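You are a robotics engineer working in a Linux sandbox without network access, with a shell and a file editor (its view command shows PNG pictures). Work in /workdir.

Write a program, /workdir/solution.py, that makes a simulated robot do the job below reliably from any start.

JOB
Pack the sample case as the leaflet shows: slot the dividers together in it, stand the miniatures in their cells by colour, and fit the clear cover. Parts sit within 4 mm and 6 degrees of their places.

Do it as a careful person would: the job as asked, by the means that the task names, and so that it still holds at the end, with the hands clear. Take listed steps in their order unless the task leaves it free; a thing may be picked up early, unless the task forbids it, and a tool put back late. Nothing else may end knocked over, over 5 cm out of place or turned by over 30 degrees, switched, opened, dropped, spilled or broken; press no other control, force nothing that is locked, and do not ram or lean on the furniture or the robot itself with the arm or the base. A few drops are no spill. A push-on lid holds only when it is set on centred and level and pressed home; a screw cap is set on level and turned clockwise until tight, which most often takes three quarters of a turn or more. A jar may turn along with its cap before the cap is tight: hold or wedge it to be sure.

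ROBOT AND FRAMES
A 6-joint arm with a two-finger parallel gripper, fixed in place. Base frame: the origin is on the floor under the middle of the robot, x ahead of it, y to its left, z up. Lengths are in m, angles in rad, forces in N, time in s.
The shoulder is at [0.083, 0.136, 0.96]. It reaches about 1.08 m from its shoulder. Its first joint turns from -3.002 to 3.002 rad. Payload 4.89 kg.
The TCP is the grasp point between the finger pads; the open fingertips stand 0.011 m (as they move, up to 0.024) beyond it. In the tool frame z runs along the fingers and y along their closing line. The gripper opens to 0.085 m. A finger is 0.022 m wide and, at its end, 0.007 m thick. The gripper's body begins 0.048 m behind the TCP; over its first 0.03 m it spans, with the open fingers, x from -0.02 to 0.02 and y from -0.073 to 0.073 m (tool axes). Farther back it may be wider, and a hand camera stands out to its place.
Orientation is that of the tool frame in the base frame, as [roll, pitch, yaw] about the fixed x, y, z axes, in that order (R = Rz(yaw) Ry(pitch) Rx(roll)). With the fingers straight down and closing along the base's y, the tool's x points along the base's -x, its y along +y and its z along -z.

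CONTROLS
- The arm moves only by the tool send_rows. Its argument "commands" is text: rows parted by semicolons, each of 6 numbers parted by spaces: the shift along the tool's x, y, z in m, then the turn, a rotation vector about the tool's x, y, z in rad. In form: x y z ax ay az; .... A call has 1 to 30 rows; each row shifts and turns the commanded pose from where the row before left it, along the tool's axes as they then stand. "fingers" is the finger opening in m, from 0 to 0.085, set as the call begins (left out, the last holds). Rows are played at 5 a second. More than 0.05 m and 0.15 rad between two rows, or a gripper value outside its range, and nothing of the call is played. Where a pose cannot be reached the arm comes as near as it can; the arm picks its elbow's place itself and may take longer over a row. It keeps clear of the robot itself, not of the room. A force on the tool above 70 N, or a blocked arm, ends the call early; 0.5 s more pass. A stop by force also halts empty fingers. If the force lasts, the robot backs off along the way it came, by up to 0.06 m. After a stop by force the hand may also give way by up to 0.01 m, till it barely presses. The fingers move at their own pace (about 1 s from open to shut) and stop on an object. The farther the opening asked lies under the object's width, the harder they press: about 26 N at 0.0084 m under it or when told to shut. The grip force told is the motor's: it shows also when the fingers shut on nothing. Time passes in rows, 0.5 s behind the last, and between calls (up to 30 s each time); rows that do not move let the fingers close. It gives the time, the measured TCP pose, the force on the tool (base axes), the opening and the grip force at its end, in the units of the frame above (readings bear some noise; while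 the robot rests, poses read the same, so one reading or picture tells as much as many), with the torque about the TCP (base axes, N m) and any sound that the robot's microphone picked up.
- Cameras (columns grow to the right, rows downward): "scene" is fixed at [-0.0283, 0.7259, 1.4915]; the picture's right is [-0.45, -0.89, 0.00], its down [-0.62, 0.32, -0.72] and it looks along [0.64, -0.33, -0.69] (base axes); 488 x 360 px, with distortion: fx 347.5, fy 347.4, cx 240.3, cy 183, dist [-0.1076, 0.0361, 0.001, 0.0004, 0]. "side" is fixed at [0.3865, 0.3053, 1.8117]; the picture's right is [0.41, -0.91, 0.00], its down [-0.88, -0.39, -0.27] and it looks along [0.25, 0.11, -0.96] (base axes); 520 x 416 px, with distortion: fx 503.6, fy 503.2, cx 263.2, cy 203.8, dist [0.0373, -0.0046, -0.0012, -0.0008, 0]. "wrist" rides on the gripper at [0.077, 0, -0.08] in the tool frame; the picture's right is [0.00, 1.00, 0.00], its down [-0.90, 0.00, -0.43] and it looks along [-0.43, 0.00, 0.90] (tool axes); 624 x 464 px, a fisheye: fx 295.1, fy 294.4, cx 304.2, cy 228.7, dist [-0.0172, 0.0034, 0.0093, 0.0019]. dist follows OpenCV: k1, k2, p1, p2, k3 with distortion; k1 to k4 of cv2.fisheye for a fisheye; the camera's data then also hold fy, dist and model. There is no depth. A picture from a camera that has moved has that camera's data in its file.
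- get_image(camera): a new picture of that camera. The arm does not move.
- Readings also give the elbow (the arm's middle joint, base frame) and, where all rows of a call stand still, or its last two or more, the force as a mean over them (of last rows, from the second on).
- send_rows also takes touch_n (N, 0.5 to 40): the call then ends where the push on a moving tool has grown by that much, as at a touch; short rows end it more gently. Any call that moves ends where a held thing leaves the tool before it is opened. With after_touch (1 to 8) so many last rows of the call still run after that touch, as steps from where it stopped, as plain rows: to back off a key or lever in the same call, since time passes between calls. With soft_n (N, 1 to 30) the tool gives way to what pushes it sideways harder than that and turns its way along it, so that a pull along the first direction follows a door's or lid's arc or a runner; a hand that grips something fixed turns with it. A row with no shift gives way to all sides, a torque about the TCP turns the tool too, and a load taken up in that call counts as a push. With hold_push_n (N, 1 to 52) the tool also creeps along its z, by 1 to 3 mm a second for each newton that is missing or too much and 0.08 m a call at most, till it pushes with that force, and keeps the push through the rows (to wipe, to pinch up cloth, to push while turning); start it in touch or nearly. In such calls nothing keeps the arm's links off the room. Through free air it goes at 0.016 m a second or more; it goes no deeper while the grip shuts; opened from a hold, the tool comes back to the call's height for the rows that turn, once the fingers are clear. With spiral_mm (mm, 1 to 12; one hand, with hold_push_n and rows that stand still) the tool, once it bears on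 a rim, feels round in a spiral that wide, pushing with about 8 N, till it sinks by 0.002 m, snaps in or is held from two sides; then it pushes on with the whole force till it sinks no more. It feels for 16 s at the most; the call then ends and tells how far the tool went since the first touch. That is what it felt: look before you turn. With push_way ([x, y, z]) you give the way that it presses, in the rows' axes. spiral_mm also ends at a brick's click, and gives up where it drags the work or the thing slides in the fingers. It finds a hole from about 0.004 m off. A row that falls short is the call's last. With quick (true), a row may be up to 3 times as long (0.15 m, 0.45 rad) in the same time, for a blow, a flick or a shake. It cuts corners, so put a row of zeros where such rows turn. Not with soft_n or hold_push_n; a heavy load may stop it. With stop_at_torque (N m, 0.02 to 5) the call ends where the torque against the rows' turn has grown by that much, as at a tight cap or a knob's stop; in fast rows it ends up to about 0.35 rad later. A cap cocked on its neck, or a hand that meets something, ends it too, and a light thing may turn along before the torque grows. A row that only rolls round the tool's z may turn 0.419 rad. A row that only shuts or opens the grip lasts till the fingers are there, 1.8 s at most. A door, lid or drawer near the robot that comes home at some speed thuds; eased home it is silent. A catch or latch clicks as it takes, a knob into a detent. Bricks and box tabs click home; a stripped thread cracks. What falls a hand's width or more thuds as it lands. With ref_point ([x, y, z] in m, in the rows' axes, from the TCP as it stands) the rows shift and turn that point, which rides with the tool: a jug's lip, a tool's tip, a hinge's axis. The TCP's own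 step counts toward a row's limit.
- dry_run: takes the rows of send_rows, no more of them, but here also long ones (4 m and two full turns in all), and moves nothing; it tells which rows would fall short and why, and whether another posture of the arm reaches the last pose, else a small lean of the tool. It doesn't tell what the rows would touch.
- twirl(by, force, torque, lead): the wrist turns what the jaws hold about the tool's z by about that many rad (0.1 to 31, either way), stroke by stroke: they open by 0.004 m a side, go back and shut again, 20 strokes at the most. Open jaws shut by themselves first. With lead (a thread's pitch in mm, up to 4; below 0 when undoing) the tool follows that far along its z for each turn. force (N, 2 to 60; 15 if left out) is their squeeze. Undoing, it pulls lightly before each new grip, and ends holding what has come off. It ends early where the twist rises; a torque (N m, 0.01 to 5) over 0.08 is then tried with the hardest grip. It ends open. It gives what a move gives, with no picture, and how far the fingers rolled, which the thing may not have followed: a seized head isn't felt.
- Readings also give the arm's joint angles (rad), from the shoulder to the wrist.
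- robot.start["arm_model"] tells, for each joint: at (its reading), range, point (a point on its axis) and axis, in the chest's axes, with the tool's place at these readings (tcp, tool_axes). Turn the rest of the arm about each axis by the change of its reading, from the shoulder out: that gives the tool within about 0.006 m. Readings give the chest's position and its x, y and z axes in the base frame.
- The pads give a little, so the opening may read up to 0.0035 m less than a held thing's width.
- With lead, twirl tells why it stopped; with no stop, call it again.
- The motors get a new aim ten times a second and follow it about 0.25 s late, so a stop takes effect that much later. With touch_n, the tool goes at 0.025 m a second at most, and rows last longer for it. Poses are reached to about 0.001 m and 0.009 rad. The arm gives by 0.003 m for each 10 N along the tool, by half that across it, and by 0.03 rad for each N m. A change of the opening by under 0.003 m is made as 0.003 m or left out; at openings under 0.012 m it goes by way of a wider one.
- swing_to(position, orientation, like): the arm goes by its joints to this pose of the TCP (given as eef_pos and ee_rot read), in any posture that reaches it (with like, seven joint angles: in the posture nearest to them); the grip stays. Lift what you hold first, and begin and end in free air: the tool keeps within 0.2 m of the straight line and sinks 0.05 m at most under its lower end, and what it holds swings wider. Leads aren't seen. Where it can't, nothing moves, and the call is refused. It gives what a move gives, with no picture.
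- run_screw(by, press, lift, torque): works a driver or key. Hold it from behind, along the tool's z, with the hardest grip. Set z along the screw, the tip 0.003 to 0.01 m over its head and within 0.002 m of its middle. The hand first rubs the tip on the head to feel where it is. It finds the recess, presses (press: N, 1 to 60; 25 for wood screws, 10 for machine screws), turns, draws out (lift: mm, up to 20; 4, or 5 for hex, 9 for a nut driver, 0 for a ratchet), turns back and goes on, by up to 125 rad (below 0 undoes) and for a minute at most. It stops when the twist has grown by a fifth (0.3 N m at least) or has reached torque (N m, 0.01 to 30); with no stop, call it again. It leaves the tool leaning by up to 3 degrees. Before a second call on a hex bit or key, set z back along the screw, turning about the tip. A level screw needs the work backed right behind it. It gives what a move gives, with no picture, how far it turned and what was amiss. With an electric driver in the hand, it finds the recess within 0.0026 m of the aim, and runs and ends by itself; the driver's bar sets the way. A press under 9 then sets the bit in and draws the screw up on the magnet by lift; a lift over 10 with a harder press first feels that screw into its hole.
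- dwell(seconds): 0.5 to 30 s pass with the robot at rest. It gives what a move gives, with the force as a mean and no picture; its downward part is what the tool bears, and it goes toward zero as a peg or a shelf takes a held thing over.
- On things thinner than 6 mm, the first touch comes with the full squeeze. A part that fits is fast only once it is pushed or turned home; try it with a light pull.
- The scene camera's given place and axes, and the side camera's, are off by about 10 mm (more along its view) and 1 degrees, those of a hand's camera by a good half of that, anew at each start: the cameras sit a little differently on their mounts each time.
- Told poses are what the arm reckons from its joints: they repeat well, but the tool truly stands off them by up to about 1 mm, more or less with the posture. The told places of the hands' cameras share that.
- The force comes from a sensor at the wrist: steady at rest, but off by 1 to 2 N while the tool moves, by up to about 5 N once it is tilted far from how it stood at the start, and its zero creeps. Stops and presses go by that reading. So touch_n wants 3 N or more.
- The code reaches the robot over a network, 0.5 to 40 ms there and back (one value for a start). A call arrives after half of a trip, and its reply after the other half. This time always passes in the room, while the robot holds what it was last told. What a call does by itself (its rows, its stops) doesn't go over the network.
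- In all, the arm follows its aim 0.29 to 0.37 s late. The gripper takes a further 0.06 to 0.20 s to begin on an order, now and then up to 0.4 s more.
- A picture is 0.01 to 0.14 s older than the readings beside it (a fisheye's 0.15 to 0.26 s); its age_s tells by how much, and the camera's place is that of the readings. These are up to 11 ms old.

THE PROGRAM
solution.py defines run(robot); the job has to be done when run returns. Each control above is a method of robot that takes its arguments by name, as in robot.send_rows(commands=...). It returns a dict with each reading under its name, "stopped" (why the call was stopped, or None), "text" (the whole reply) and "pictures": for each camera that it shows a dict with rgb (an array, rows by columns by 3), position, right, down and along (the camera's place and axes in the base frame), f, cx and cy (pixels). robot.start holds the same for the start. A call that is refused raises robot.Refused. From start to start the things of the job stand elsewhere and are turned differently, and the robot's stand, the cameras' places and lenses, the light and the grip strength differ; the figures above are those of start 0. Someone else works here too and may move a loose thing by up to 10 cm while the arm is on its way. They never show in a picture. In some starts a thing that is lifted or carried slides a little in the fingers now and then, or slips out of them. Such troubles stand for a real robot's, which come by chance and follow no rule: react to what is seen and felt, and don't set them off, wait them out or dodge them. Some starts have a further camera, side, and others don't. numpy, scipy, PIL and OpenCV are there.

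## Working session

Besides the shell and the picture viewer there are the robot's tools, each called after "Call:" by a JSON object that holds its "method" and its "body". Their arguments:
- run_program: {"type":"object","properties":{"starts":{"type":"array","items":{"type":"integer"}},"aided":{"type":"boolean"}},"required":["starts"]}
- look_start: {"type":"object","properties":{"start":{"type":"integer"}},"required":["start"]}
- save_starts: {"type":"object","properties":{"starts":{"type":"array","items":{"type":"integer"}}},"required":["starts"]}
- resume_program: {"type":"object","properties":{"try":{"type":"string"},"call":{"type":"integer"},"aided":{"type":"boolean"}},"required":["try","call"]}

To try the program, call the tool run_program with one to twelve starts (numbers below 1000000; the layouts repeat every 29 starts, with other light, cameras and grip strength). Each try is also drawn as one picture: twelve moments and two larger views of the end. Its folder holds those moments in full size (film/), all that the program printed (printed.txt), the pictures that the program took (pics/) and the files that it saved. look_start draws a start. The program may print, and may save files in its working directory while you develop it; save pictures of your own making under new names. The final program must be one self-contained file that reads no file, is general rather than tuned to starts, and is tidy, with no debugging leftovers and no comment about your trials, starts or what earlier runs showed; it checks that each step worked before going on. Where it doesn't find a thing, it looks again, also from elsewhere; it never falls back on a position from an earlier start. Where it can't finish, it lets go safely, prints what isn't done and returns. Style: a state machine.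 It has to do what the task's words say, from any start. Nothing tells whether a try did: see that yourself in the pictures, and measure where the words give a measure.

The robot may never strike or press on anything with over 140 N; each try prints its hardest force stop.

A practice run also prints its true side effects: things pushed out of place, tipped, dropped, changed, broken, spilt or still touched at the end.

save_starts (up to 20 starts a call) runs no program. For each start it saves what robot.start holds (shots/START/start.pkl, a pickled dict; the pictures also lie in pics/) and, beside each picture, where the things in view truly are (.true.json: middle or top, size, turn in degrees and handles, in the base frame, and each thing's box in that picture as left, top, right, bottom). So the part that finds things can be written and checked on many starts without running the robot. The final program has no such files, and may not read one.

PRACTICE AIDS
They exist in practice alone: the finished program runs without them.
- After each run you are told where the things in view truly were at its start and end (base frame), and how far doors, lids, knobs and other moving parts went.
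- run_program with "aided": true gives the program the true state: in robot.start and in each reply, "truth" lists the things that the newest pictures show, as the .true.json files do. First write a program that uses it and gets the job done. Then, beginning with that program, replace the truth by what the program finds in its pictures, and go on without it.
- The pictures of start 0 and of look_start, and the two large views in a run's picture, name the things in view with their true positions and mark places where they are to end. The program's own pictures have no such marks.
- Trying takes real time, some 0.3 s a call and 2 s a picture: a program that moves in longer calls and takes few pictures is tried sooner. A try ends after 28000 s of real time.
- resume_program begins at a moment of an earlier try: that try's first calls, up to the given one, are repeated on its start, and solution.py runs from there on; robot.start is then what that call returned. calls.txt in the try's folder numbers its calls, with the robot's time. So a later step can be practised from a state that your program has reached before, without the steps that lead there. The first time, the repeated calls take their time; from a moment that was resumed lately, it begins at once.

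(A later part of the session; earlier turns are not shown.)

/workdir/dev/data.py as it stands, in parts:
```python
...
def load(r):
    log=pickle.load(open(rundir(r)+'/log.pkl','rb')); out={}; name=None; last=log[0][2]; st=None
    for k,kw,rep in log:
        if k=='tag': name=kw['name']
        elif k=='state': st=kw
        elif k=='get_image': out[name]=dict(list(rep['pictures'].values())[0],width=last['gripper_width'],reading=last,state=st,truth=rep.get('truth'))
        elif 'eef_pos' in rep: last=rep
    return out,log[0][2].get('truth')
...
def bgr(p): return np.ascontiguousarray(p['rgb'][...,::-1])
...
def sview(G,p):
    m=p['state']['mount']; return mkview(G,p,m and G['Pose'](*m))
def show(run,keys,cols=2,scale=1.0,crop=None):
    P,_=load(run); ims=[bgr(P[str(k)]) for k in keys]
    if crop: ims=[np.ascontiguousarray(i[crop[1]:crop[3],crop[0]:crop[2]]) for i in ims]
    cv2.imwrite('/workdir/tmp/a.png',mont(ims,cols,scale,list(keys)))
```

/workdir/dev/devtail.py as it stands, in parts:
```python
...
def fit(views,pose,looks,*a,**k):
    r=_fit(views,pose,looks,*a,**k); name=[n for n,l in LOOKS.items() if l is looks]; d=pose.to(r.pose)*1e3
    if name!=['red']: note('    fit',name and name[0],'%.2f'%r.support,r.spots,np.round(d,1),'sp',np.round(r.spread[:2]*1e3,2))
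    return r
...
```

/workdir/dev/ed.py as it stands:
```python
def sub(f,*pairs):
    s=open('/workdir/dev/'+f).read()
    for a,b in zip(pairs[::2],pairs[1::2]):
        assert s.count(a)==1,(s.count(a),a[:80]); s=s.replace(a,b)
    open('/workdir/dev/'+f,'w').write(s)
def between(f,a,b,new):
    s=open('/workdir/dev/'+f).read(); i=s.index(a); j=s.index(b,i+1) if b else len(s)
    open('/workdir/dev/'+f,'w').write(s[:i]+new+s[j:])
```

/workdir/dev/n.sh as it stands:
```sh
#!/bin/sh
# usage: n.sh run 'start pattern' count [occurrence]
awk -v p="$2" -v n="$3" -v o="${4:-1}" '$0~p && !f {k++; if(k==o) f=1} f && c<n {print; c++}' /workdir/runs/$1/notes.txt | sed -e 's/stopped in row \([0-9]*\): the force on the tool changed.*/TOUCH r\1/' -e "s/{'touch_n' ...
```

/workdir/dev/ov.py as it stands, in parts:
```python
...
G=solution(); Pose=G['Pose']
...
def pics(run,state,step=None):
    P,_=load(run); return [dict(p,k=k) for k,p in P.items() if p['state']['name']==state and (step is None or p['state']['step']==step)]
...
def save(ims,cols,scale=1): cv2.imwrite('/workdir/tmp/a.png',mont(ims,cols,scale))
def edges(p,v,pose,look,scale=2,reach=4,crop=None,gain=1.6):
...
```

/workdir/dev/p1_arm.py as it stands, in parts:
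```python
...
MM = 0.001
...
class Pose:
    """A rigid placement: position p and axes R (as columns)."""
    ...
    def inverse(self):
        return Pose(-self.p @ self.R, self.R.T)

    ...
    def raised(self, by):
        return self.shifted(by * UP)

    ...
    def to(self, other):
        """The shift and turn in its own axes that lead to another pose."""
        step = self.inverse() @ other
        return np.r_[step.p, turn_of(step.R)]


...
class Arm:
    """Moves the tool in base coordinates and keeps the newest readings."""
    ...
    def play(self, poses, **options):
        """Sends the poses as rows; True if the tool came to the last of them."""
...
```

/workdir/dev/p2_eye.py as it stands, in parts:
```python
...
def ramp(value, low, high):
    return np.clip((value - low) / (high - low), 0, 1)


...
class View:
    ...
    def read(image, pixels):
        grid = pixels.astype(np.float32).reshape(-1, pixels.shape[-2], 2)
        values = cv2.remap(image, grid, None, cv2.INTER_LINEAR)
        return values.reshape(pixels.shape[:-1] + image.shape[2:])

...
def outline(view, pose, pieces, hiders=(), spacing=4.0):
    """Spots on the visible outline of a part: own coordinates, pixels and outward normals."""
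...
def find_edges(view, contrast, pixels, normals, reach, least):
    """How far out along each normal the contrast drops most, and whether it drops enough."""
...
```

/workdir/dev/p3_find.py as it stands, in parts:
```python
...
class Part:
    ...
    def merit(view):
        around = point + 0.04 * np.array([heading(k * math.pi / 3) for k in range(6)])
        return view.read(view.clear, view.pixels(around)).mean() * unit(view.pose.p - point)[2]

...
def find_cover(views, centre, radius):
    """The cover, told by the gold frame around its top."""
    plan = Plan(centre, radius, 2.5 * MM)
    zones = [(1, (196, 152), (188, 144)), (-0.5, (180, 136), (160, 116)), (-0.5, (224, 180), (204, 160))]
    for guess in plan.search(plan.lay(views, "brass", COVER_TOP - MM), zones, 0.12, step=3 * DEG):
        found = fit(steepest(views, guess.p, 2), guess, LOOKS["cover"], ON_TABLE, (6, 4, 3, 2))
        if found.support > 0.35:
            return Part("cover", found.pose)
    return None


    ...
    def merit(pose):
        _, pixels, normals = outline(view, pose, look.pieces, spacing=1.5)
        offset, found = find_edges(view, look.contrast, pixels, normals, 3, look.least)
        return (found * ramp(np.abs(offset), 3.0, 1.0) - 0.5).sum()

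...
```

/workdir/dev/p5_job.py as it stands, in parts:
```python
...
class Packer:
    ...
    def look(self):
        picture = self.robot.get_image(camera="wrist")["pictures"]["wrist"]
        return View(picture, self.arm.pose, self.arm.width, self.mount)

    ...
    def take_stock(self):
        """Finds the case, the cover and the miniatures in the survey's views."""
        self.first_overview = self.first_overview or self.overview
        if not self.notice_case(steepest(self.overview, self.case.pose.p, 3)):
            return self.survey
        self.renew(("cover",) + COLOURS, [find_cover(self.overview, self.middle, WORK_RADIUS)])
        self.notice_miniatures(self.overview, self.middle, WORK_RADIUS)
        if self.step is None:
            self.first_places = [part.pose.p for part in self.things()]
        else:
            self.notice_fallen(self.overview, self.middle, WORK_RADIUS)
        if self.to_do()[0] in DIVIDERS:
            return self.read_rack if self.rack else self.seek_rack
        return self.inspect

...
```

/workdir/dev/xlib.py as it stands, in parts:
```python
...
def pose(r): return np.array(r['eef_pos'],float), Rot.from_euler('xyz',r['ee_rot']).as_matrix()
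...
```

```bash
cd /workdir/dev && ./n.sh 014_start36 'STATE approach 1' 125 | cut -c1-120
```

```text
STATE approach 1 long
 #63 t121 24 {'fingers': 0.016} [907.6 446.2 834.2] F [-0.3 -0.42 -0.8 ] w15.9 
 PIC 19
 fit long 0.92 125 [0.5 0.7 0. 0. 0. 9.6] sp [0.24 0.06]
 minis [] 0
 minis [] 0
STATE take 1 long
 #65 t123 4 {'fingers': 0.016} [907.6 445.7 819.1] F [-0.6 -0.6 -0.8] w15.9 
 #66 t125 8 t5.0 [907.4 445.6 779.8] F [-0.7 -0.5 -0.4] w15.9 
 #67 t127 1 {'fingers': 0.0} [907.8 446.3 779.7] F [ 2. 1.76 -0.82] w3.0 
 #68 t128 3 [907.1 445.1 799.4] F [-0.5 -1. -1. ] w3.0 
STATE carry 1 long
 #69 t135 30 [727.1 504.7 898.3] F [0.2 0.3 1.2] w3.0 
 #70 t136 4 [721.6 507.2 873.4] F [0.18 0.75 0.91] w3.0 
 PIC 20
 fit [] 0.96 285 [-0.6 0.6 0. 0. 0. -1.7] sp [0.12 0.06]
 fit [] 0.96 285 [-0.6 0.6 0. 0. 0. -1.7] sp [0.12 0.06]
STATE square_up 1 long
 #72 t138 6 [636.6 483.1 873. ] F [0.5 0.6 0.9] w3.0 
 #73 t141 9 t8.0 [636.4 483.4 830.8] F [0.2 0.4 0.9] w3.0 
 #74 t143 6 t8.0 [636.5 483.3 828.1] F [0.6 0.7 1.4] w3.0 TOUCH r6
 ease_down -> 0.4 mm
 #75 t144 1 [636.4 483.4 847.2] F [-0.1 0.4 0.3] w3.0 
STATE carry 1 long
 #76 t146 9 [721.7 508.3 845.6] F [0.42 0.86 0.96] w3.0 
 PIC 21
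 fit [] 0.91 307 [ 0.3 0. 0. 0. 0. -0.8] sp [0.1 0.06]
 fit [] 0.91 307 [ 0.3 0. 0. 0. 0. -0.8] sp [0.1 0.06]
 fit [] 0.98 115 [ 0. 0.4 -0. -2.2 0. 1.8] sp [0. 0.1]
 fit [] 0.97 119 [-0. 0. 0. -0. -0. 0.3] sp [2. 0.05]
 fit [] 0.98 112 [0. 0.5 0. 0. 0. 0.5] sp [0. 0.05]
STATE carry 1 long
 #78 t149 8 [727.1 490.9 845.6] F [0.07 0.98 0.54] w3.0 
 PIC 22
 fit [] 0.88 341 [-0.7 -0. 0. 0. 0. 0.4] sp [0.1 0.05]
 fit [] 0.88 341 [-0.7 -0. 0. 0. 0. 0.4] sp [0.1 0.05]
 fit [] 0.98 119 [ 0. 0.4 0. -1.8 0. 2. ] sp [0. 0.08]
 fit [] 0.98 118 [ 0. -0. 0. -0. 0. 0.1] sp [2. 0.04]
 fit [] 0.99 110 [0. 0.5 0. 0. 0. 0.4] sp [0. 0.05]
STATE carry 1 long
 #80 t151 6 [729.5 485. 845.7] F [0.15 0.48 0.84] w3.0 
 PIC 23
 fit [] 0.93 347 [0.5 0.3 0. 0. 0. 0.7] sp [0.11 0.06]
 fit [] 0.93 347 [0.5 0.3 0. 0. 0. 0.7] sp [0.11 0.06]
 fit [] 0.98 118 [ 0. 0.4 0. -1.6 0. 2.2] sp [0. 0.07]
 fit [] 0.98 118 [-0. 0. 0. 0. 0. 0.] sp [2. 0.04]
 fit [] 0.99 110 [ 0. 0.5 0. 0. -0. 0.5] sp [0. 0.05]
STATE slot_in 1 long
 #82 t153 4 [727.8 491.6 839. ] F [0.16 0.66 0.93] w3.0 
 #83 t156 8 t7.0 [728.1 492.5 828.7] F [-0.89 1.61 5.63] w3.3 
 #84 t157 5 t7.0 [726. 491.9 826.6] F [1.4 2.03 5.26] w3.3 
 #85 t159 4 t7.0 [726.9 492. 826.5] F [-1.07 1.52 5.1 ] w3.3 
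STATE square_up 1 long
 #86 t161 7 [644.4 459.5 851.1] F [0.2 0.6 1. ] w3.0 
 #87 t162 5 t8.0 [644.6 458.9 831.1] F [ 0.8 -0.7 2.9] w3.0 
 #88 t164 6 t8.0 [644.6 459.4 827.3] F [0.4 0.9 2. ] w3.0 TOUCH r6
 ease_down -> -0.4 mm
 #89 t165 1 [644.4 459.6 847. ] F [-0.2 0.6 1.1] w3.0 
STATE carry 1 long
 #90 t168 9 [729.5 485.1 845.6] F [0.41 0.48 0.81] w3.0 
 PIC 24
 fit [] 0.82 348 [-0.1 -0.5 0. 0. 0. 0.7] sp [0.11 0.05]
 fit [] 0.82 348 [-0.1 -0.5 0. 0. 0. 0.7] sp [0.11 0.05]
 fit [] 0.98 118 [ 0. 0.4 -0. -1.5 0. 2.4] sp [0. 0.07]
 fit [] 0.98 118 [-0. 0. 0. 0. -0. 0.] sp [2. 0.04]
 fit [] 0.99 110 [-0. 0.5 0. -0. -0. 0.8] sp [0. 0.05]
STATE slot_in 1 long
 #92 t170 4 [728.2 488.9 846.7] F [0.61 0.28 0.34] w3.0 
 #93 t172 8 t7.0 [728.5 488.8 834.2] F [-0.29 0.53 0.53] w3.0 
 #94 t174 5 t5.0 [726.8 492. 834.7] F [0.35 0.47 0.53] w3.0 
 #95 t175 4 t5.0 [726.9 492. 834.7] F [0.4 0.43 0.54] w3.0 
 #96 t177 4 t5.0 [726.7 493.3 834.5] F [0.37 0.41 0.62] w3.0 
 #97 t178 4 t5.0 [725.8 494.5 834.2] F [0.4 0.51 0.72] w3.0 
 #98 t180 4 t5.0 [726.2 495.3 834.3] F [0.18 0.54 0.44] w3.0 
 #99 t181 4 t5.0 [725.2 496.8 834.1] F [0.26 0.5 0.6 ] w3.0 
 #100 t183 4 t5.0 [725.2 496.8 834.2] F [0.23 0.5 0.63] w3.0 
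 #101 t184 4 t5.0 [724.6 497.9 834.3] F [0.12 0.53 0.71] w3.0 
STATE square_up 1 long
 #102 t186 6 [645.2 459.4 853.2] F [0.4 0.9 0.8] w3.0 
 #103 t188 5 t8.0 [645.2 459.5 830.5] F [0.2 0.5 0.8] w3.0 
 #104 t190 6 t8.0 [645.5 459.4 827.4] F [0.3 0.7 1.6] w3.0 TOUCH r6
 ease_down -> -0.3 mm
 #105 t191 1 [645. 459.5 847. ] F [-0.2 0.4 0.5] w3.0 
STATE carry 1 long
 #106 t194 9 [729.4 484.5 845.2] F [0.44 0.65 0.53] w3.0 
 PIC 25
 fit [] 0.84 350 [ 0.1 0.3 0. 0. 0. -0.6] sp [0.11 0.05]
 fit [] 0.84 350 [ 0.1 0.3 0. 0. 0. -0.6] sp [0.11 0.05]
 fit [] 0.98 118 [-0. 0.4 0. -1.2 0. 2.7] sp [0. 0.07]
 fit [] 0.98 118 [-0. -0. 0. 0. 0. 0.] sp [2. 0.04]
 fit [] 0.99 110 [ 0. 0.5 0. -0. 0. 0.9] sp [0. 0.05]
STATE slot_in 1 long
 #108 t196 4 [726.7 491.5 838.7] F [0.06 0.93 0.62] w3.0 
 #109 t198 8 t7.0 [727. 492.2 828.7] F [-0.43 1.36 5.62] w3.0 
STATE square_up 1 long
 #110 t200 7 [645. 458.7 849.9] F [0.1 0.3 0.5] w3.0 
 #111 t201 4 t8.0 [644.3 459.7 831.2] F [0.3 0.1 0.6] w3.0 
 #112 t203 6 t8.0 [644.6 459.5 827.2] F [0.8 0.8 1.5] w3.0 TOUCH r6
 ease_down -> -0.5 mm
 #113 t204 1 [644.2 459.4 847. ] F [0.2 0.5 0.6] w3.0 
STATE carry 1 long
 #114 t207 9 [729.9 485.1 845.3] F [0.6 0.89 0.35] w3.0 
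 PIC 26
 fit [] 0.92 349 [-0.1 -0. 0. 0. 0. 0.6] sp [0.11 0.05]
 fit [] 0.92 349 [-0.1 -0. 0. 0. 0. 0.6] sp [0.11 0.05]
 fit [] 0.98 118 [-0. 0.4 0. -1.3 0. 2.7] sp [0. 0.07]
 fit [] 0.98 118 [-0. 0. 0. -0. -0. 0.] sp [2. 0.04]
 fit [] 0.98 110 [ 0. 0.5 0. -0. -0. 1. ] sp [0. 0.05]
STATE slot_in 1 long
 #116 t209 4 [728.2 489. 846.4] F [0.4 0.35 0.39] w3.0 
 #117 t211 8 t7.0 [728.6 489.2 834.6] F [0.32 0.72 0.5 ] w3.0 
 #118 t213 5 t5.0 [726.9 491.5 834.2] F [-0.13 0.23 0.44] w3.0 
 #119 t214 4 t5.0 [727. 492.4 834.4] F [0.03 0.19 0.45] w3.0 
 #120 t216 4 t5.0 [726.5 493.5 834.4] F [0.28 0.46 0.46] w3.0 
 #121 t217 4 t5.0 [726.3 494.7 834.4] F [0.34 0.41 0.16] w3.0 
 #122 t219 4 t5.0 [725.9 494.9 834.3] F [0.11 0.37 0.44] w3.0 
 #123 t220 4 t5.0 [726. 495.9 834.1] F [-0.04 0.08 -0.05] w3.0 
 #124 t222 4 t5.0 [725. 496.9 834.2] F [-0.03 0.19 0.08] w3.0 
 #125 t223 4 t5.0 [724.6 498.1 834.9] F [-0.17 0.22 0.14] w3.0 
STATE square_up 1 long
 #126 t225 6 [644.6 459.9 852.5] F [0. 0.7 0.7] w3.0 
 #127 t227 5 t8.0 [644.5 459.9 831.1] F [0.1 0.8 0.3] w3.0 
 #128 t229 6 t8.0 [644.6 460. 827.3] F [0.2 0.9 1.3] w3.0 TOUCH r6
 ease_down -> -0.4 mm
 #129 t230 1 [644.3 459.8 846.8] F [0.1 0.5 0. ] w3.0 
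```

```bash
cd /workdir/dev && ./n.sh 014_start37 'STATE approach 17' 14 | cut -c1-120;  ./n.sh 014_start37 'STATE approach 17' 10 2 | cut -c1-120; python3 -c "
from ov import *
ps=pics('014_start37','approach',17); save([bgr(p) for p in ps],2)"
```

```text
STATE approach 17 cover
 #367 t664 10 {'fingers': 0.029} [780.2 95.4 892.8] F [ 0.12 -0.32 -0.2 ] w30.7 
 PIC 70
 fit cover 0.34 722 [-0.2 0.1 0. 0. 0. 17.1] sp [0.07 0.15]
 fit cover 0.21 821 [ 1.9 -1.3 0. 0. 0. 8.9] sp [0.44 0.1 ]
 fit cover 0.13 474 [ -1.2 -1.2 0. 0. 0. -16.1] sp [0.59 0.24]
 minis [('w', (7.2, 11.0))] 1
 minis [] 0
STATE choose 17 cover
STATE survey 17 cover
 #369 t668 13 {'fingers': 0.085} [ 693.7 64.6 1074.9] F [-0.93 0.09 -0.6 ] w84.8 
 PIC 71
 #371 t671 10 {'fingers': 0.085} [ 812.4 233.9 1082.5] F [-0.5 -0.16 -0.2 ] w84.8 
 PIC 72
STATE approach 17 cover
 #389 t708 13 {'fingers': 0.029} [781.5 95.4 905.1] F [-0.24 -0.58 -0.24] w29.1 
 PIC 81
 fit cover 0.41 719 [-0.2 -0.4 0. 0. 0. 15.7] sp [0.08 0.1 ]
 minis [] 0
 minis [] 0
STATE take 17 cover
 #391 t710 4 {'fingers': 0.029} [781.7 94.4 878.7] F [-0.1 -0.7 -0.2] w29.1 
 #392 t712 8 t5.0 [782. 94.7 838.7] F [-0.4 -0.1 0.9] w29.1 
 #393 t714 1 {'fingers': 0.0} [781.6 94.6 839.5] F [-2. -0.05 2.37] w16.1 
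```

View /workdir/tmp/a.png

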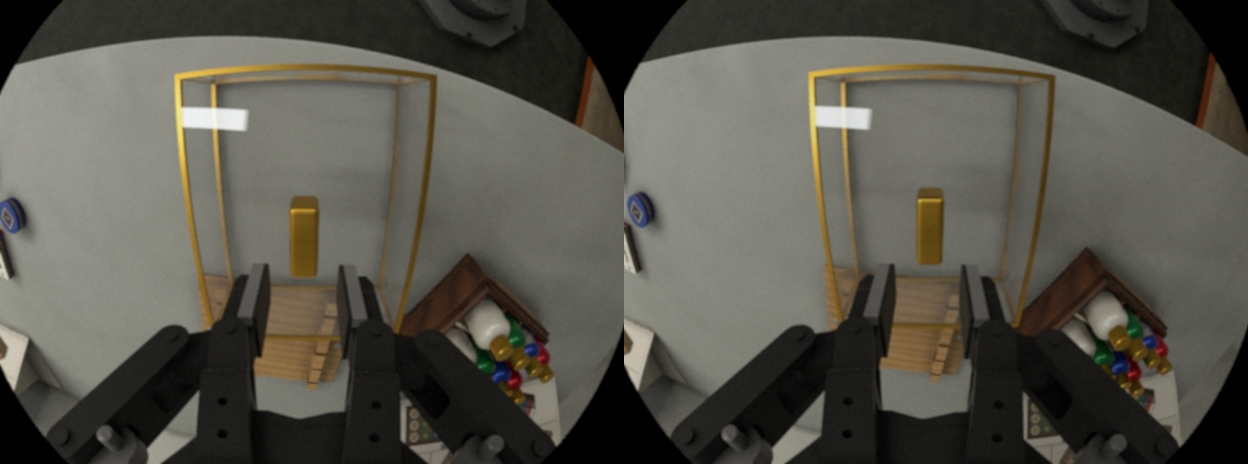

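```bash
cd /workdir/dev && grep -h -A8 "STATE approach 17" /workdir/runs/01[2-4]_*/notes.txt | grep "fit cover" | awk '{printf "%s ",$3}'; echo; cat > t35.py <<'EOF'
from ov import *
P,T=load('014_start36'); ims=[]
for k in ('21','23'):
    p=P[k]; v=sview(G,p); hold=Pose(*p['state']['hold']); pose=v.hand@hold
    print([ (o['centre'],o['yaw']) for o in p['truth'] if 'long' in o['name']],pose.p)
    ims.append(cv2.resize(edges(p,v,pose,G['Look'](G['SOLIDS']['long'],'wood',0.03),scale=2,reach=3,crop=(130,0,480,330)),(700,660)))
p=pics('014_start37','approach',17)[0]; v=sview(G,p); c=G['find_cover']([v],Pose(*p['state']['part']).p,0.12) 
f=G['fit']([v],Pose(*p['state']['part']),G['LOOKS']['cover'],G['ON_TABLE'],(6,4,3,2)); print(f.support)
ims.append(cv2.resize(edges(p,v,f.pose,G['LOOKS']['cover'][0],scale=2,reach=3,crop=(130,30,480,360)),(700,660)))
save(ims,3,0.8)
EOF
python3 t35.py
```

```text
0.80 0.88 0.93 0.78 0.85 0.95 0.85 0.88 0.88 0.94 0.41 0.88 0.89 0.91 0.86 0.94 0.89 0.81 0.86 0.89 0.91 0.89 0.76 0.95 0.90 0.34 0.21 0.13 0.41 0.94 
[([0.67, 0.522, 0.77], 110.0), ([0.713, 0.531, 0.833], 110.0)] [0.71 0.53 0.81]
[([0.67, 0.522, 0.77], 110.0), ([0.721, 0.508, 0.833], 110.0)] [0.71 0.53 0.81]
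0.3997233748271093
```

View /workdir/tmp/a.png

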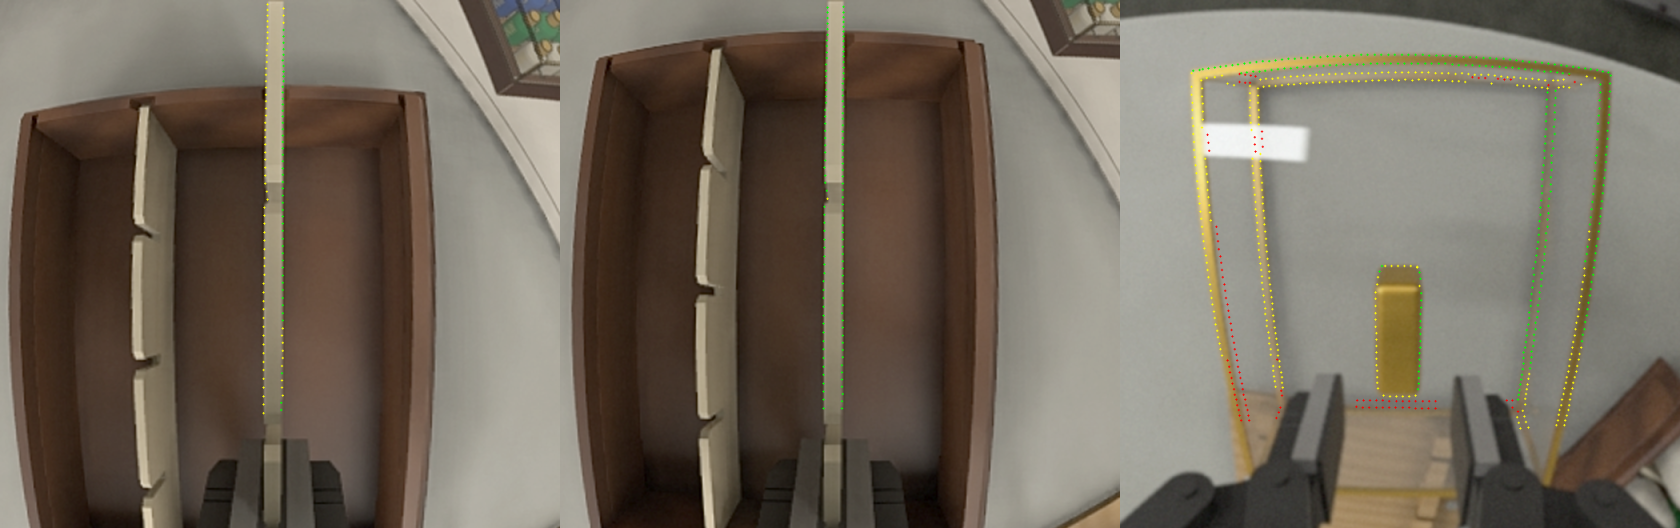

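```bash
cd /workdir/dev && cat > t36.py <<'EOF'
from ov import *
import os
for r in sorted(glob.glob('/workdir/runs/01[2-4]_*')):
    ps=pics(r,'approach',17)
    if not ps: continue
    p=ps[0]; v=sview(G,p); g=Pose(*p['state']['part'])
    a=G['fit']([v],g,G['LOOKS']['cover'],G['ON_TABLE'],(6,4,3,2))
    b=G['fit']([v],g,G['LOOKS']['cover'],(1,1,0.003,0.03,0.03,1),(8,6,4,3,2))
    print(os.path.basename(r),'%.2f %.2f'%(a.support,b.support),np.round(a.pose.to(b.pose)*1e3,1),'knob',np.round((b.pose([0,0,.09])-a.pose([0,0,.09]))*1e3,1))
EOF
python3 t36.py; cat t19.py
```

```text
from ov import *
import sys,re
# bottles: slide at the carry picture against the height at touchdown
for r in sorted(sum([glob.glob('/workdir/runs/'+a) for a in sys.argv[1:]],[])):
    P,t=load(r); N=open(r+'/notes.txt').read(); out=[]
    for k,p in P.items():
        st=p['state']
        if st['name']!='carry' or not p['truth'] or st['kind']=='cover': continue
        v=sview(G,p); kind=st['kind']; exp=v.hand@Pose(*st['hold']); mid=exp([0,0,0.022 if kind in('long','short') else 0.049])
        o=min(p['truth'],key=lambda o:np.linalg.norm(np.array(o['centre'])-mid)); d=(mid-o['centre'])[2]*1e3
        if np.linalg.norm(np.array(o['centre'])-mid)>0.035: d=np.nan
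        after=N[N.index('  PIC %s\n'%k):]; after=after[:after.index('PIC',8)] if 'PIC' in after[8:] else after
        m=re.search(r'ease_down -> (\S+)',after); e=float(m.group(1)) if m else np.nan
        if d>2.5 or e>2.5: out.append('%s%d(%.0f,%.0f)'%(kind[0],st['step'],d,e))
    print(r[-11:],*out[:8])Traceback (most recent call last):
  File "/workdir/dev/t36.py", line 6, in <module>
    p=ps[0]; v=sview(G,p); g=Pose(*p['state']['part'])
                                   ~~~~~~~~~~^^^^^^^^
KeyError: 'part'
```

```bash
cd /workdir/dev && sed -i "s/g=Pose(\*p\['state'\]\['part'\])/g=Pose(*[l for l in p['state']['loose'] if l[0]=='cover'][0][1])/; s/01\[2-4\]/01[34]/" t36.py && python3 t36.py
```

```text
013_start14 0.88 0.93 [ 0.1 -0.   1.1 -1.9 -3.2 -0.4] knob [ 0.1 -0.2  1.1]
013_start23 0.89 0.96 [-0.  -0.1  1.   1.2 -0.3 -0.3] knob [0.1 0.1 1. ]
013_start25 0.91 0.93 [-0.1  0.   0.7  2.9  0.5  0.8] knob [0.2 0.1 0.7]
013_start26 0.85 0.95 [-0.2 -0.1  0.5  3.   3.9 -0.5] knob [0.2 0.3 0.5]
014_start27 0.93 0.96 [-0.1  0.   0.5  8.4  1.2  1. ] knob [0.5 0.6 0.5]
014_start28 0.90 0.92 [-0.1  0.   0.8  0.5  1.8  0.4] knob [-0.   0.   0.8]
014_start29 0.81 0.86 [ 0.1 -0.1  0.5  0.7 -4.6 -0.3] knob [ 0.3 -0.1  0.5]
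014_start30 0.85 0.89 [-0.3  0.1  0.9  0.8  4.5 -0.4] knob [-0.1  0.1  0.9]
014_start31 0.89 0.90 [-0.   0.   0.5 -0.   0.5  0.2] knob [-0.  -0.   0.5]
014_start32 0.91 0.93 [-0.2  0.   0.8 -2.7  2.8 -0.6] knob [-0.2 -0.2  0.8]
014_start33 0.90 0.95 [-0.2 -0.1  0.9  0.8  1.6  0.1] knob [0.1 0.1 0.9]
014_start34 0.77 0.90 [-0.1  0.3  1.3 -4.8  0.4 -1.9] knob [-0.6 -0.5  1.3]
014_start35 0.94 0.95 [ 0.  -0.1  0.3 -0.6 -1.8 -0. ] knob [-0.1 -0.1  0.3]
014_start36 0.91 0.92 [-0.1  0.   0.1  3.6  1.7  0.2] knob [0.2 0.2 0.1]
014_start37 0.40 0.94 [  2.1  -1.    3.7  -3.2 -26.4  -2.4] knob [ 0.4 -0.7  3.6]
014_start38 0.94 0.95 [-0.1 -0.   0.4  1.7  0.3  0.2] knob [0.1 0.1 0.4]
```

```bash
cd /workdir/dev && cat > t37.py <<'EOF'
from data import *
import os,re
tot=0
for r in sorted(glob.glob('/workdir/runs/0*_*')):
    if not os.path.exists(r+'/log.pkl') or not os.path.exists(r+'/notes.txt'): continue
    if 'INJECT' in open(r+'/notes.txt').read(): continue
    log=pickle.load(open(r+'/log.pkl','rb')); st=None; grip=None; ev=[]; n=0
    for k,kw,rep in log:
        if k=='state': st=kw
        elif rep and 'eef_pos' in rep and k!='start':
            if kw.get('fingers')==0.0 and rep['gripper_width']>0.0015 and st and st['name'] in('take',): grip=rep; n+=1
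            if rep.get('stopped') and 'left the tool' in rep['stopped'] and grip:
                d=np.array(rep['eef_pos'])-grip['eef_pos']
                ev.append('%s%s %s dt%.1f up%.0f side%.0f'%(st['kind'],st['step'],st['name'],rep['clock']-grip['clock'],d[2]*1e3,np.hypot(*d[:2])*1e3))
    tot+=1
    if ev: print(os.path.basename(r),n,ev)
print(tot)
EOF
python3 t37.py; python3 t19.py '014*'
```

```text
009_start22 10 ['blue8 take dt1.3 up21 side1']
010_start2 8 ['red5 carry dt2.7 up120 side23']
012_start14 13 ['blue10 carry dt4.6 up120 side465']
014_start29 21 ['short4 carry dt2.6 up118 side31']
014_start34 21 ['blue8 carry dt3.0 up125 side72', 'green11 carry dt2.6 up125 side12', 'white14 take dt1.5 up20 side0']
54
014_start27 s2(1,18)
014_start28 s4(-0,6) r6(3,3)
014_start29 l0(2,3) s3(5,4) s4(-8,26) s4(-8,6) s4(-9,24) g11(6,5)
014_start30
014_start31 s2(-0,19) s3(-1,19)
014_start32 s2(3,4) s2(4,nan) s2(4,6) s4(0,18) r6(4,4)
014_start33 s2(1,18) s4(1,19)
014_start34 s2(1,19) s3(4,3) s3(0,18) s4(0,19)
014_start35 s3(0,19)
014_start36 l1(-1,9)
014_start37 s2(-0,18)
014_start38
```

```bash
cd /workdir/dev && cat > t38.py <<'EOF'
from ov import *
import os
errs=[]
for r in sorted(glob.glob('/workdir/runs/01[234]_*')):
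    P,_=load(r); names=[]
    log=pickle.load(open(r+'/log.pkl','rb')); prev=None; firsts=set()
    last=None
    for k,kw,rep in log:
        if k=='state': prev,last=last,kw['name']
        if k=='tag' and last=='carry' and prev=='square_up': firsts.add(kw['name'])
    out=[]
    for k in sorted(firsts,key=int):
        p=P[k]; st=p['state']; v=sview(G,p); part=G['Part'](st['kind'],v.hand@Pose(*st['hold']))
        os_=[o for o in p['truth'] or [] if 'divider' in o['name']]
        if not os_: continue
        o=min(os_,key=lambda o:np.linalg.norm(np.array(o['centre'])-part.middle))
        if np.linalg.norm(np.array(o['centre'])-part.middle)>0.04: continue
        f=G['find_held_divider'](v,part)
        e0=part.pose.inverse()(np.array(o['centre']))[0]*1e3; e1=f.inverse()(np.array(o['centre']))[0]*1e3
        errs.append(e1)
        if abs(e1)>2.5 or abs(e0)>3: out.append('%s%d#%s %.1f>%.1f'%(st['kind'][0],st['step'],k,e0,e1))
    if out: print(os.path.basename(r),*out)
print(len(errs),np.percentile(np.abs(errs),[50,90,97,100]))
EOF
python3 t38.py; python3 - <<'EOF'
from ed import *
between('p3_find.py','    def merit(pose):\n        _, pixels, normals = outline(view, pose, look.pieces, spacing=1.5)','    rough = fit([view], rough, [look], (0.002,','''    def merit(along):
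        _, pixels, normals = outline(view, rough @ Pose([along, 0, 0]), look.pieces, spacing=1.5)
        offset, found = find_edges(view, look.contrast, pixels, normals, 3, look.least)
        lengths = np.minimum(np.linalg.norm(pixels - np.roll(pixels, 1, axis=0), axis=1), 5)
        return (found * ramp(np.abs(offset), 3.0, 1.0) - 0.5) @ lengths - 0.8 * abs(along) / MM

    rough = fit([view], part.pose, [look], (0, 0.002, 0, 0.01, 0, 0.02), (8, 4, 2)).pose
    rough = rough @ Pose([max(np.arange(-18, 19) * MM, key=merit), 0, 0])
''')
EOF
python3 t38.py
```

```text
012_start11 l0#18 -8.4>-5.2 l0#19 -5.4>-3.1 l0#20 -2.7>-2.7
013_start14 l0#18 -3.4>-0.8 s2#24 -6.5>1.0
013_start25 s4#30 -3.6>-0.1
013_start26 s2#24 -3.6>0.0 s3#27 -4.4>-0.5
014_start27 s2#41 -3.4>0.6 s3#44 -4.0>0.3
014_start29 s2#25 -6.1>0.4 s4#41 -3.3>4.0 s4#43 4.0>4.1 s4#44 4.0>3.9 s4#88 4.2>0.6 s4#89 0.1>4.4 s4#93 4.5>2.1
014_start31 s2#31 -4.2>0.4
014_start32 s2#52 -5.9>-1.2
014_start33 s2#24 -6.0>0.4 s3#28 -3.4>-0.1 s4#31 -3.8>-0.0
014_start35 s4#30 4.4>0.3
014_start36 l1#21 0.6>18.6 l1#24 25.5>25.5 l1#25 25.0>25.0 l1#26 25.4>25.4 l1#27 25.2>25.2
014_start37 s2#24 -4.8>-0.3
106 [ 0.49  2.91 24.02 25.54]
012_start11 l0#18 -8.4>-5.2 l0#19 -5.4>-3.1 l0#20 -2.7>-2.7
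013_start14 l0#18 -3.4>-0.8 s2#24 -6.5>1.0
013_start25 s4#30 -3.6>-0.1
013_start26 s2#24 -3.6>0.0 s3#27 -4.4>-0.5
014_start27 s2#41 -3.4>0.6 s3#44 -4.0>0.3
014_start29 s2#25 -6.1>0.4 s4#41 -3.3>0.3 s4#43 4.0>4.1 s4#44 4.0>3.9 s4#88 4.2>4.8 s4#93 4.5>4.6
014_start31 s2#31 -4.2>0.4
014_start32 s2#52 -5.9>-1.2
014_start33 s2#24 -6.0>0.4 s3#28 -3.4>-0.1 s4#31 -3.8>-0.1
014_start35 s4#30 4.4>0.3
014_start36 l1#24 25.5>25.5 l1#25 25.0>25.0 l1#26 25.4>25.4 l1#27 25.2>25.2
014_start37 s2#24 -4.8>-0.3
106 [ 0.48  2.2  22.01 25.54]
```

```bash
cd /workdir/dev && cat > t35.py <<'EOF'
from ov import *
ims=[]
for r,k in (('014_start29','41'),('014_start29','43'),('014_start29','88'),('012_start11','18')):
    P,T=load(r); p=P[k]; v=sview(G,p); hold=Pose(*p['state']['hold']); pose=v.hand@hold; kind=p['state']['kind']
    print(np.round(hold.p*1e3,1),np.degrees(np.arccos(-v.hand.R[2,2])))
    ims.append(cv2.resize(edges(p,v,pose,G['Look'](G['SOLIDS'][kind],'wood',0.03),scale=3,reach=3,crop=(220,0,390,300)),(400,700)))
save(ims,4,1)
EOF
python3 t35.py
```

```text
[ 0.4  0.  34.9] 0.023339230098781007
[-6.8  0.2 34.9] 0.2271821548255256
[-0.7  0.  40.1] 0.023339230098781007
[ 4.9 -0.  40. ] 10.199052664383977
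```

View /workdir/tmp/a.png

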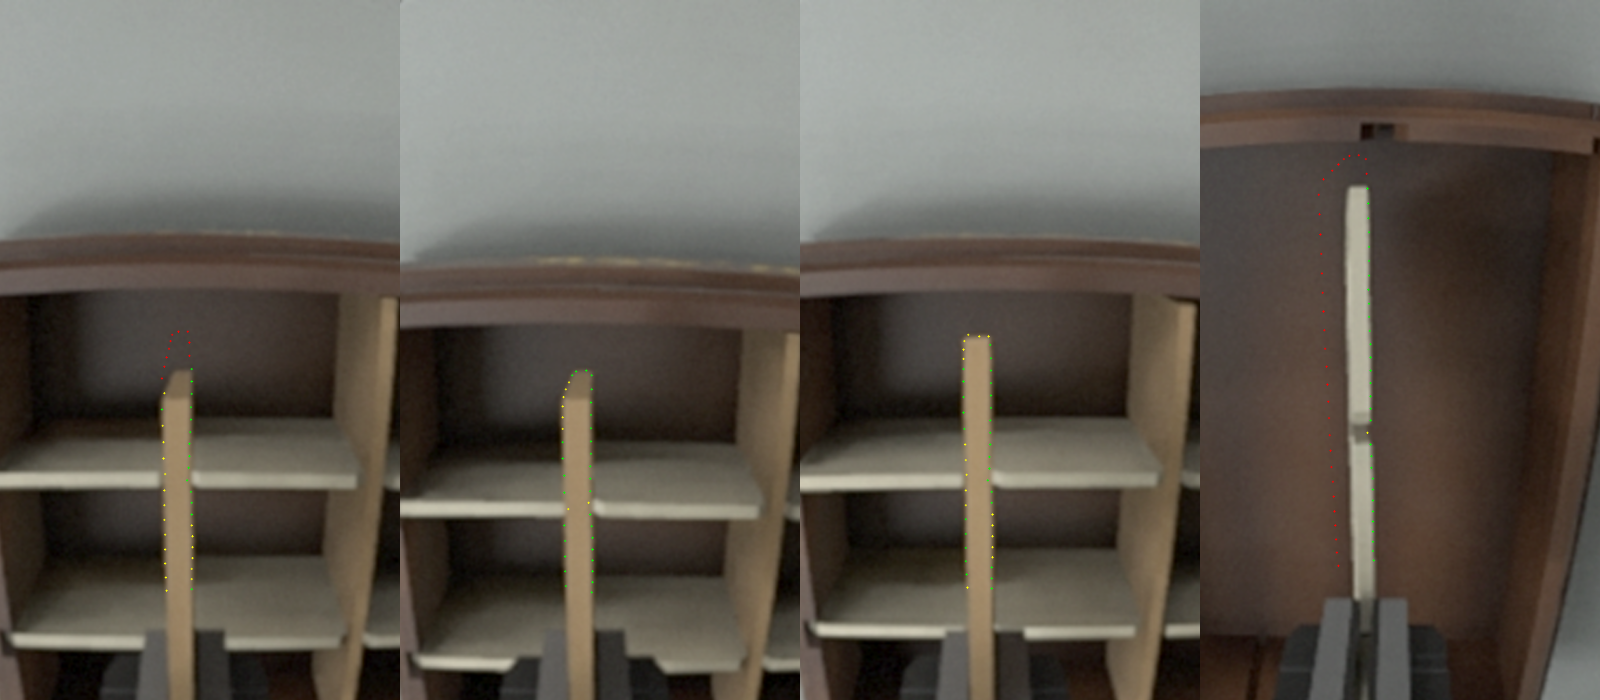

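```bash
cd /workdir/dev && cat > t35.py <<'EOF'
from ov import *
P,T=load('014_start29'); last=None
for k,p in P.items():
    if p['state']['step']==4:
        o=[o for o in p['truth'] or [] if 'short' in o['name'] and (o['centre'][2]>0.775 or o['centre'][0]>0.8)]
        s=str([{a:b for a,b in x.items() if a not in('name','box')} for x in o])
        if s!=last and o: print(k,p['state']['name'],s)
        last=s
ks=[k for k,p in P.items() if p['state']['step']==4 and p['state']['name'] in ('approach','read_rack')]; print(ks)
show('014_start29',ks,4,0.9,crop=(100,0,520,360))
EOF
python3 t35.py
```

```text
30 approach [{'centre': [0.919, 0.283, 0.768], 'size': [0.127, 0.003, 0.044], 'yaw': -45.0, 'tilt': 0, 'foot_top_z': [0.746, 0.79]}]
31 survey [{'centre': [0.917, 0.284, 0.777], 'size': [0.127, 0.003, 0.044], 'yaw': -45.0, 'tilt': 9, 'foot_top_z': [0.746, 0.808]}]
40 carry [{'centre': [0.678, 0.335, 0.869], 'size': [0.127, 0.003, 0.044], 'yaw': 20.0, 'tilt': 8, 'foot_top_z': [0.839, 0.9]}]
41 carry [{'centre': [0.678, 0.336, 0.842], 'size': [0.127, 0.003, 0.044], 'yaw': 20.0, 'tilt': 8, 'foot_top_z': [0.812, 0.873]}]
42 carry [{'centre': [0.671, 0.334, 0.842], 'size': [0.127, 0.003, 0.044], 'yaw': 20.0, 'tilt': 8, 'foot_top_z': [0.811, 0.872]}]
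43 carry [{'centre': [0.671, 0.333, 0.842], 'size': [0.127, 0.003, 0.044], 'yaw': 21.0, 'tilt': 8, 'foot_top_z': [0.811, 0.873]}]
44 carry [{'centre': [0.671, 0.334, 0.842], 'size': [0.127, 0.003, 0.044], 'yaw': 20.0, 'tilt': 8, 'foot_top_z': [0.811, 0.873]}]
45 seek_case [{'centre': [0.708, 0.347, 0.943], 'size': [0.127, 0.003, 0.044], 'yaw': 20.0, 'tilt': 8, 'foot_top_z': [0.912, 0.974]}]
46 carry [{'centre': [0.669, 0.332, 0.842], 'size': [0.127, 0.003, 0.044], 'yaw': 19.0, 'tilt': 8, 'foot_top_z': [0.812, 0.873]}]
47 seek_case [{'centre': [0.706, 0.346, 0.942], 'size': [0.127, 0.003, 0.044], 'yaw': 19.0, 'tilt': 8, 'foot_top_z': [0.912, 0.973]}]
48 carry [{'centre': [0.669, 0.332, 0.842], 'size': [0.127, 0.003, 0.044], 'yaw': 19.0, 'tilt': 8, 'foot_top_z': [0.812, 0.872]}]
49 seek_case [{'centre': [0.707, 0.345, 0.942], 'size': [0.127, 0.003, 0.044], 'yaw': 19.0, 'tilt': 8, 'foot_top_z': [0.912, 0.972]}]
50 survey [{'centre': [0.916, 0.287, 0.776], 'size': [0.127, 0.003, 0.044], 'yaw': -44.0, 'tilt': 8, 'foot_top_z': [0.746, 0.807]}]
87 carry [{'centre': [0.669, 0.331, 0.87], 'size': [0.127, 0.003, 0.044], 'yaw': 19.0, 'tilt': 8, 'foot_top_z': [0.839, 0.901]}]
88 carry [{'centre': [0.669, 0.333, 0.843], 'size': [0.127, 0.003, 0.044], 'yaw': 19.0, 'tilt': 9, 'foot_top_z': [0.812, 0.875]}]
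89 carry [{'centre': [0.673, 0.335, 0.843], 'size': [0.127, 0.003, 0.044], 'yaw': 19.0, 'tilt': 9, 'foot_top_z': [0.811, 0.875]}]
90 carry [{'centre': [0.668, 0.332, 0.844], 'size': [0.127, 0.003, 0.044], 'yaw': 19.0, 'tilt': 9, 'foot_top_z': [0.812, 0.875]}]
91 carry [{'centre': [0.673, 0.334, 0.844], 'size': [0.127, 0.003, 0.044], 'yaw': 19.0, 'tilt': 9, 'foot_top_z': [0.812, 0.876]}]
92 carry [{'centre': [0.669, 0.332, 0.843], 'size': [0.127, 0.003, 0.044], 'yaw': 19.0, 'tilt': 10, 'foot_top_z': [0.811, 0.875]}]
93 carry [{'centre': [0.668, 0.332, 0.843], 'size': [0.127, 0.003, 0.044], 'yaw': 20.0, 'tilt': 9, 'foot_top_z': [0.811, 0.875]}]
94 survey [{'centre': [0.92, 0.283, 0.768], 'size': [0.127, 0.003, 0.044], 'yaw': -45.0, 'tilt': 0, 'foot_top_z': [0.746, 0.79]}]
103 carry [{'centre': [0.671, 0.33, 0.861], 'size': [0.127, 0.003, 0.044], 'yaw': 17.0, 'tilt': 0, 'foot_top_z': [0.839, 0.884]}]
104 carry [{'centre': [0.671, 0.331, 0.834], 'size': [0.127, 0.003, 0.044], 'yaw': 17.0, 'tilt': 0, 'foot_top_z': [0.812, 0.856]}]
['30', '38', '39', '85', '86', '101', '102']
```

View /workdir/tmp/a.png

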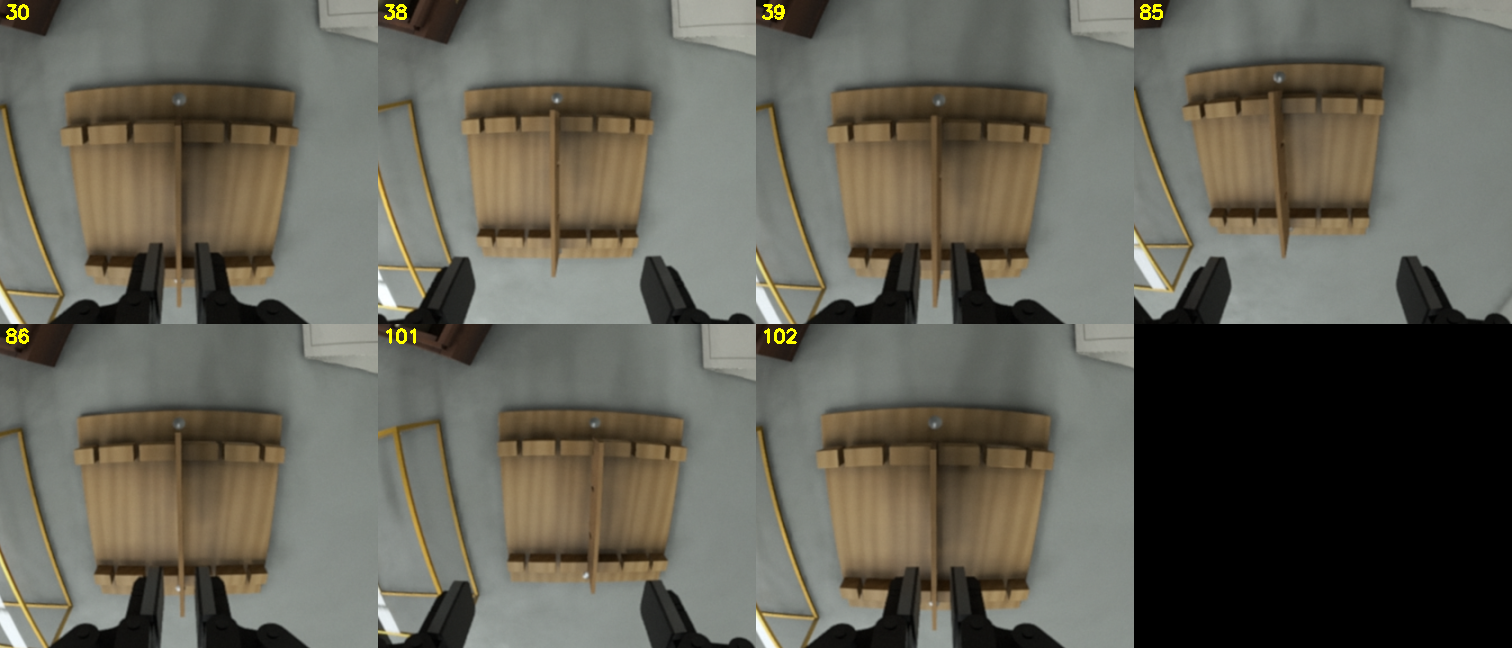

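```bash
cd /workdir/dev && grep -n "^20[3-6]" /workdir/runs/014_start29/calls.txt | cut -c1-150; cat p1_arm.py > ../solution.py; cat >> ../solution.py <<'EOF'

def run(robot):
    arm=Arm(robot); h=arm.pose
    for k in range(1,9):
        arm.play([h.raised(-2.5*MM*k)]*3); arm.aim=h.raised(-2.5*MM*k)
        r=robot.get_image(camera='wrist'); o=min([o for o in r['truth'] if 'short' in o['name']],key=lambda o:-o['centre'][2])
        print(k,round((arm.pose.p[2]-h.p[2])*1e3,1),arm.force.round(1),o['centre'],o['tilt'],arm.stopped)
        if arm.force[2]>40: break
EOF
```

```text
203:203 363.5 s send_rows
204:204 365.9 s send_rows
205:205 368.0 s send_rows
206:206 368.8 s send_rows
```

Call:
{"method": "resume_program", "body": {"try": "014_start29", "call": 205, "aided": true}}

```text
start 29: the program ran to its end; ended at 378 s after 16 calls; force stops 0; side effects: short divider is still touched; picture: runs/015_start29/film.png
truly, at the start (base frame, m): sample case middle [0.655, 0.373, 0.767], turned 109.0 degrees; long divider middle [0.935, 0.309, 0.768], turned -45.0 degrees; long divider middle [0.962, 0.326, 0.768], turned -45.0 degrees; short divider middle [0.877, 0.241, 0.768], turned -45.0 degrees; short divider middle [0.898, 0.262, 0.768], turned -45.0 degrees; short divider middle [0.919, 0.283, 0.768], turned -45.0 degrees; red miniature middle [0.584, 0.626, 0.789], turned 144.0 degrees; red miniature middle [0.332, 0.69, 0.789], turned 51.0 degrees; red miniature middle [0.562, 0.508, 0.789], turned 58.0 degrees; blue miniature middle [0.326, 0.58, 0.789], turned -39.0 degrees; blue miniature middle [0.379, 0.499, 0.789], turned -74.0 degrees; blue miniature middle [0.469, 0.642, 0.789], turned -63.0 degrees; green miniature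 middle [0.519, 0.693, 0.789], turned -127.0 degrees; green miniature middle [0.728, 0.515, 0.789], turned -108.0 degrees; green miniature middle [0.523, 0.577, 0.789], turned -57.0 degrees; white miniature middle [0.434, 0.759, 0.789], turned -20.0 degrees
truly, at the end (base frame, m): sample case middle [0.655, 0.373, 0.767], turned 110.0 degrees; long divider middle [0.634, 0.366, 0.77], turned 109.0 degrees; long divider middle [0.676, 0.381, 0.77], turned 109.0 degrees; short divider middle [0.655, 0.373, 0.77], turned 20.0 degrees; short divider middle [0.641, 0.415, 0.77], turned 20.0 degrees; short divider middle [0.69, 0.292, 0.816], turned 20.0 degrees; red miniature middle [0.584, 0.626, 0.789], turned 144.0 degrees; red miniature middle [0.332, 0.69, 0.789], turned 51.0 degrees; red miniature middle [0.562, 0.508, 0.789], turned 58.0 degrees; blue miniature middle [0.326, 0.58, 0.789], turned -39.0 degrees; blue miniature middle [0.379, 0.499, 0.789], turned -74.0 degrees; blue miniature middle [0.469, 0.642, 0.789], turned -63.0 degrees; green miniature middle [0.519, 0.693, 0.789], turned -127.0 degrees; green miniature middle [0.728, 0.515, 0.789], turned -108.0 degrees; green miniature middle [0.523, 0.577, 0.789], turned -57.0 degrees; white miniature middle [0.434, 0.759, 0.789], turned -20.0 degrees
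1 -0.4 [-0.3  0.9  5.8] [0.688, 0.291, 0.824] 7 None
2 -1.0 [ 0.1  0.8 10.3] [0.688, 0.291, 0.823] 7 None
3 -2.6 [ 0.3  0.9 11.8] [0.689, 0.291, 0.822] 5 None
4 -5.2 [ 1.8  0.6 12.1] [0.689, 0.292, 0.819] 3 None
5 -7.9 [-0.2  0.3 11.8] [0.69, 0.292, 0.817] 1 None
6 -8.4 [-0.3 -0.7 15. ] [0.69, 0.292, 0.816] 0 None
7 -8.4 [-1.3 -1.3 18.5] [0.69, 0.292, 0.816] 0 None
8 -8.5 [-3.  -1.8 24.7] [0.69, 0.292, 0.816] 0 None
```

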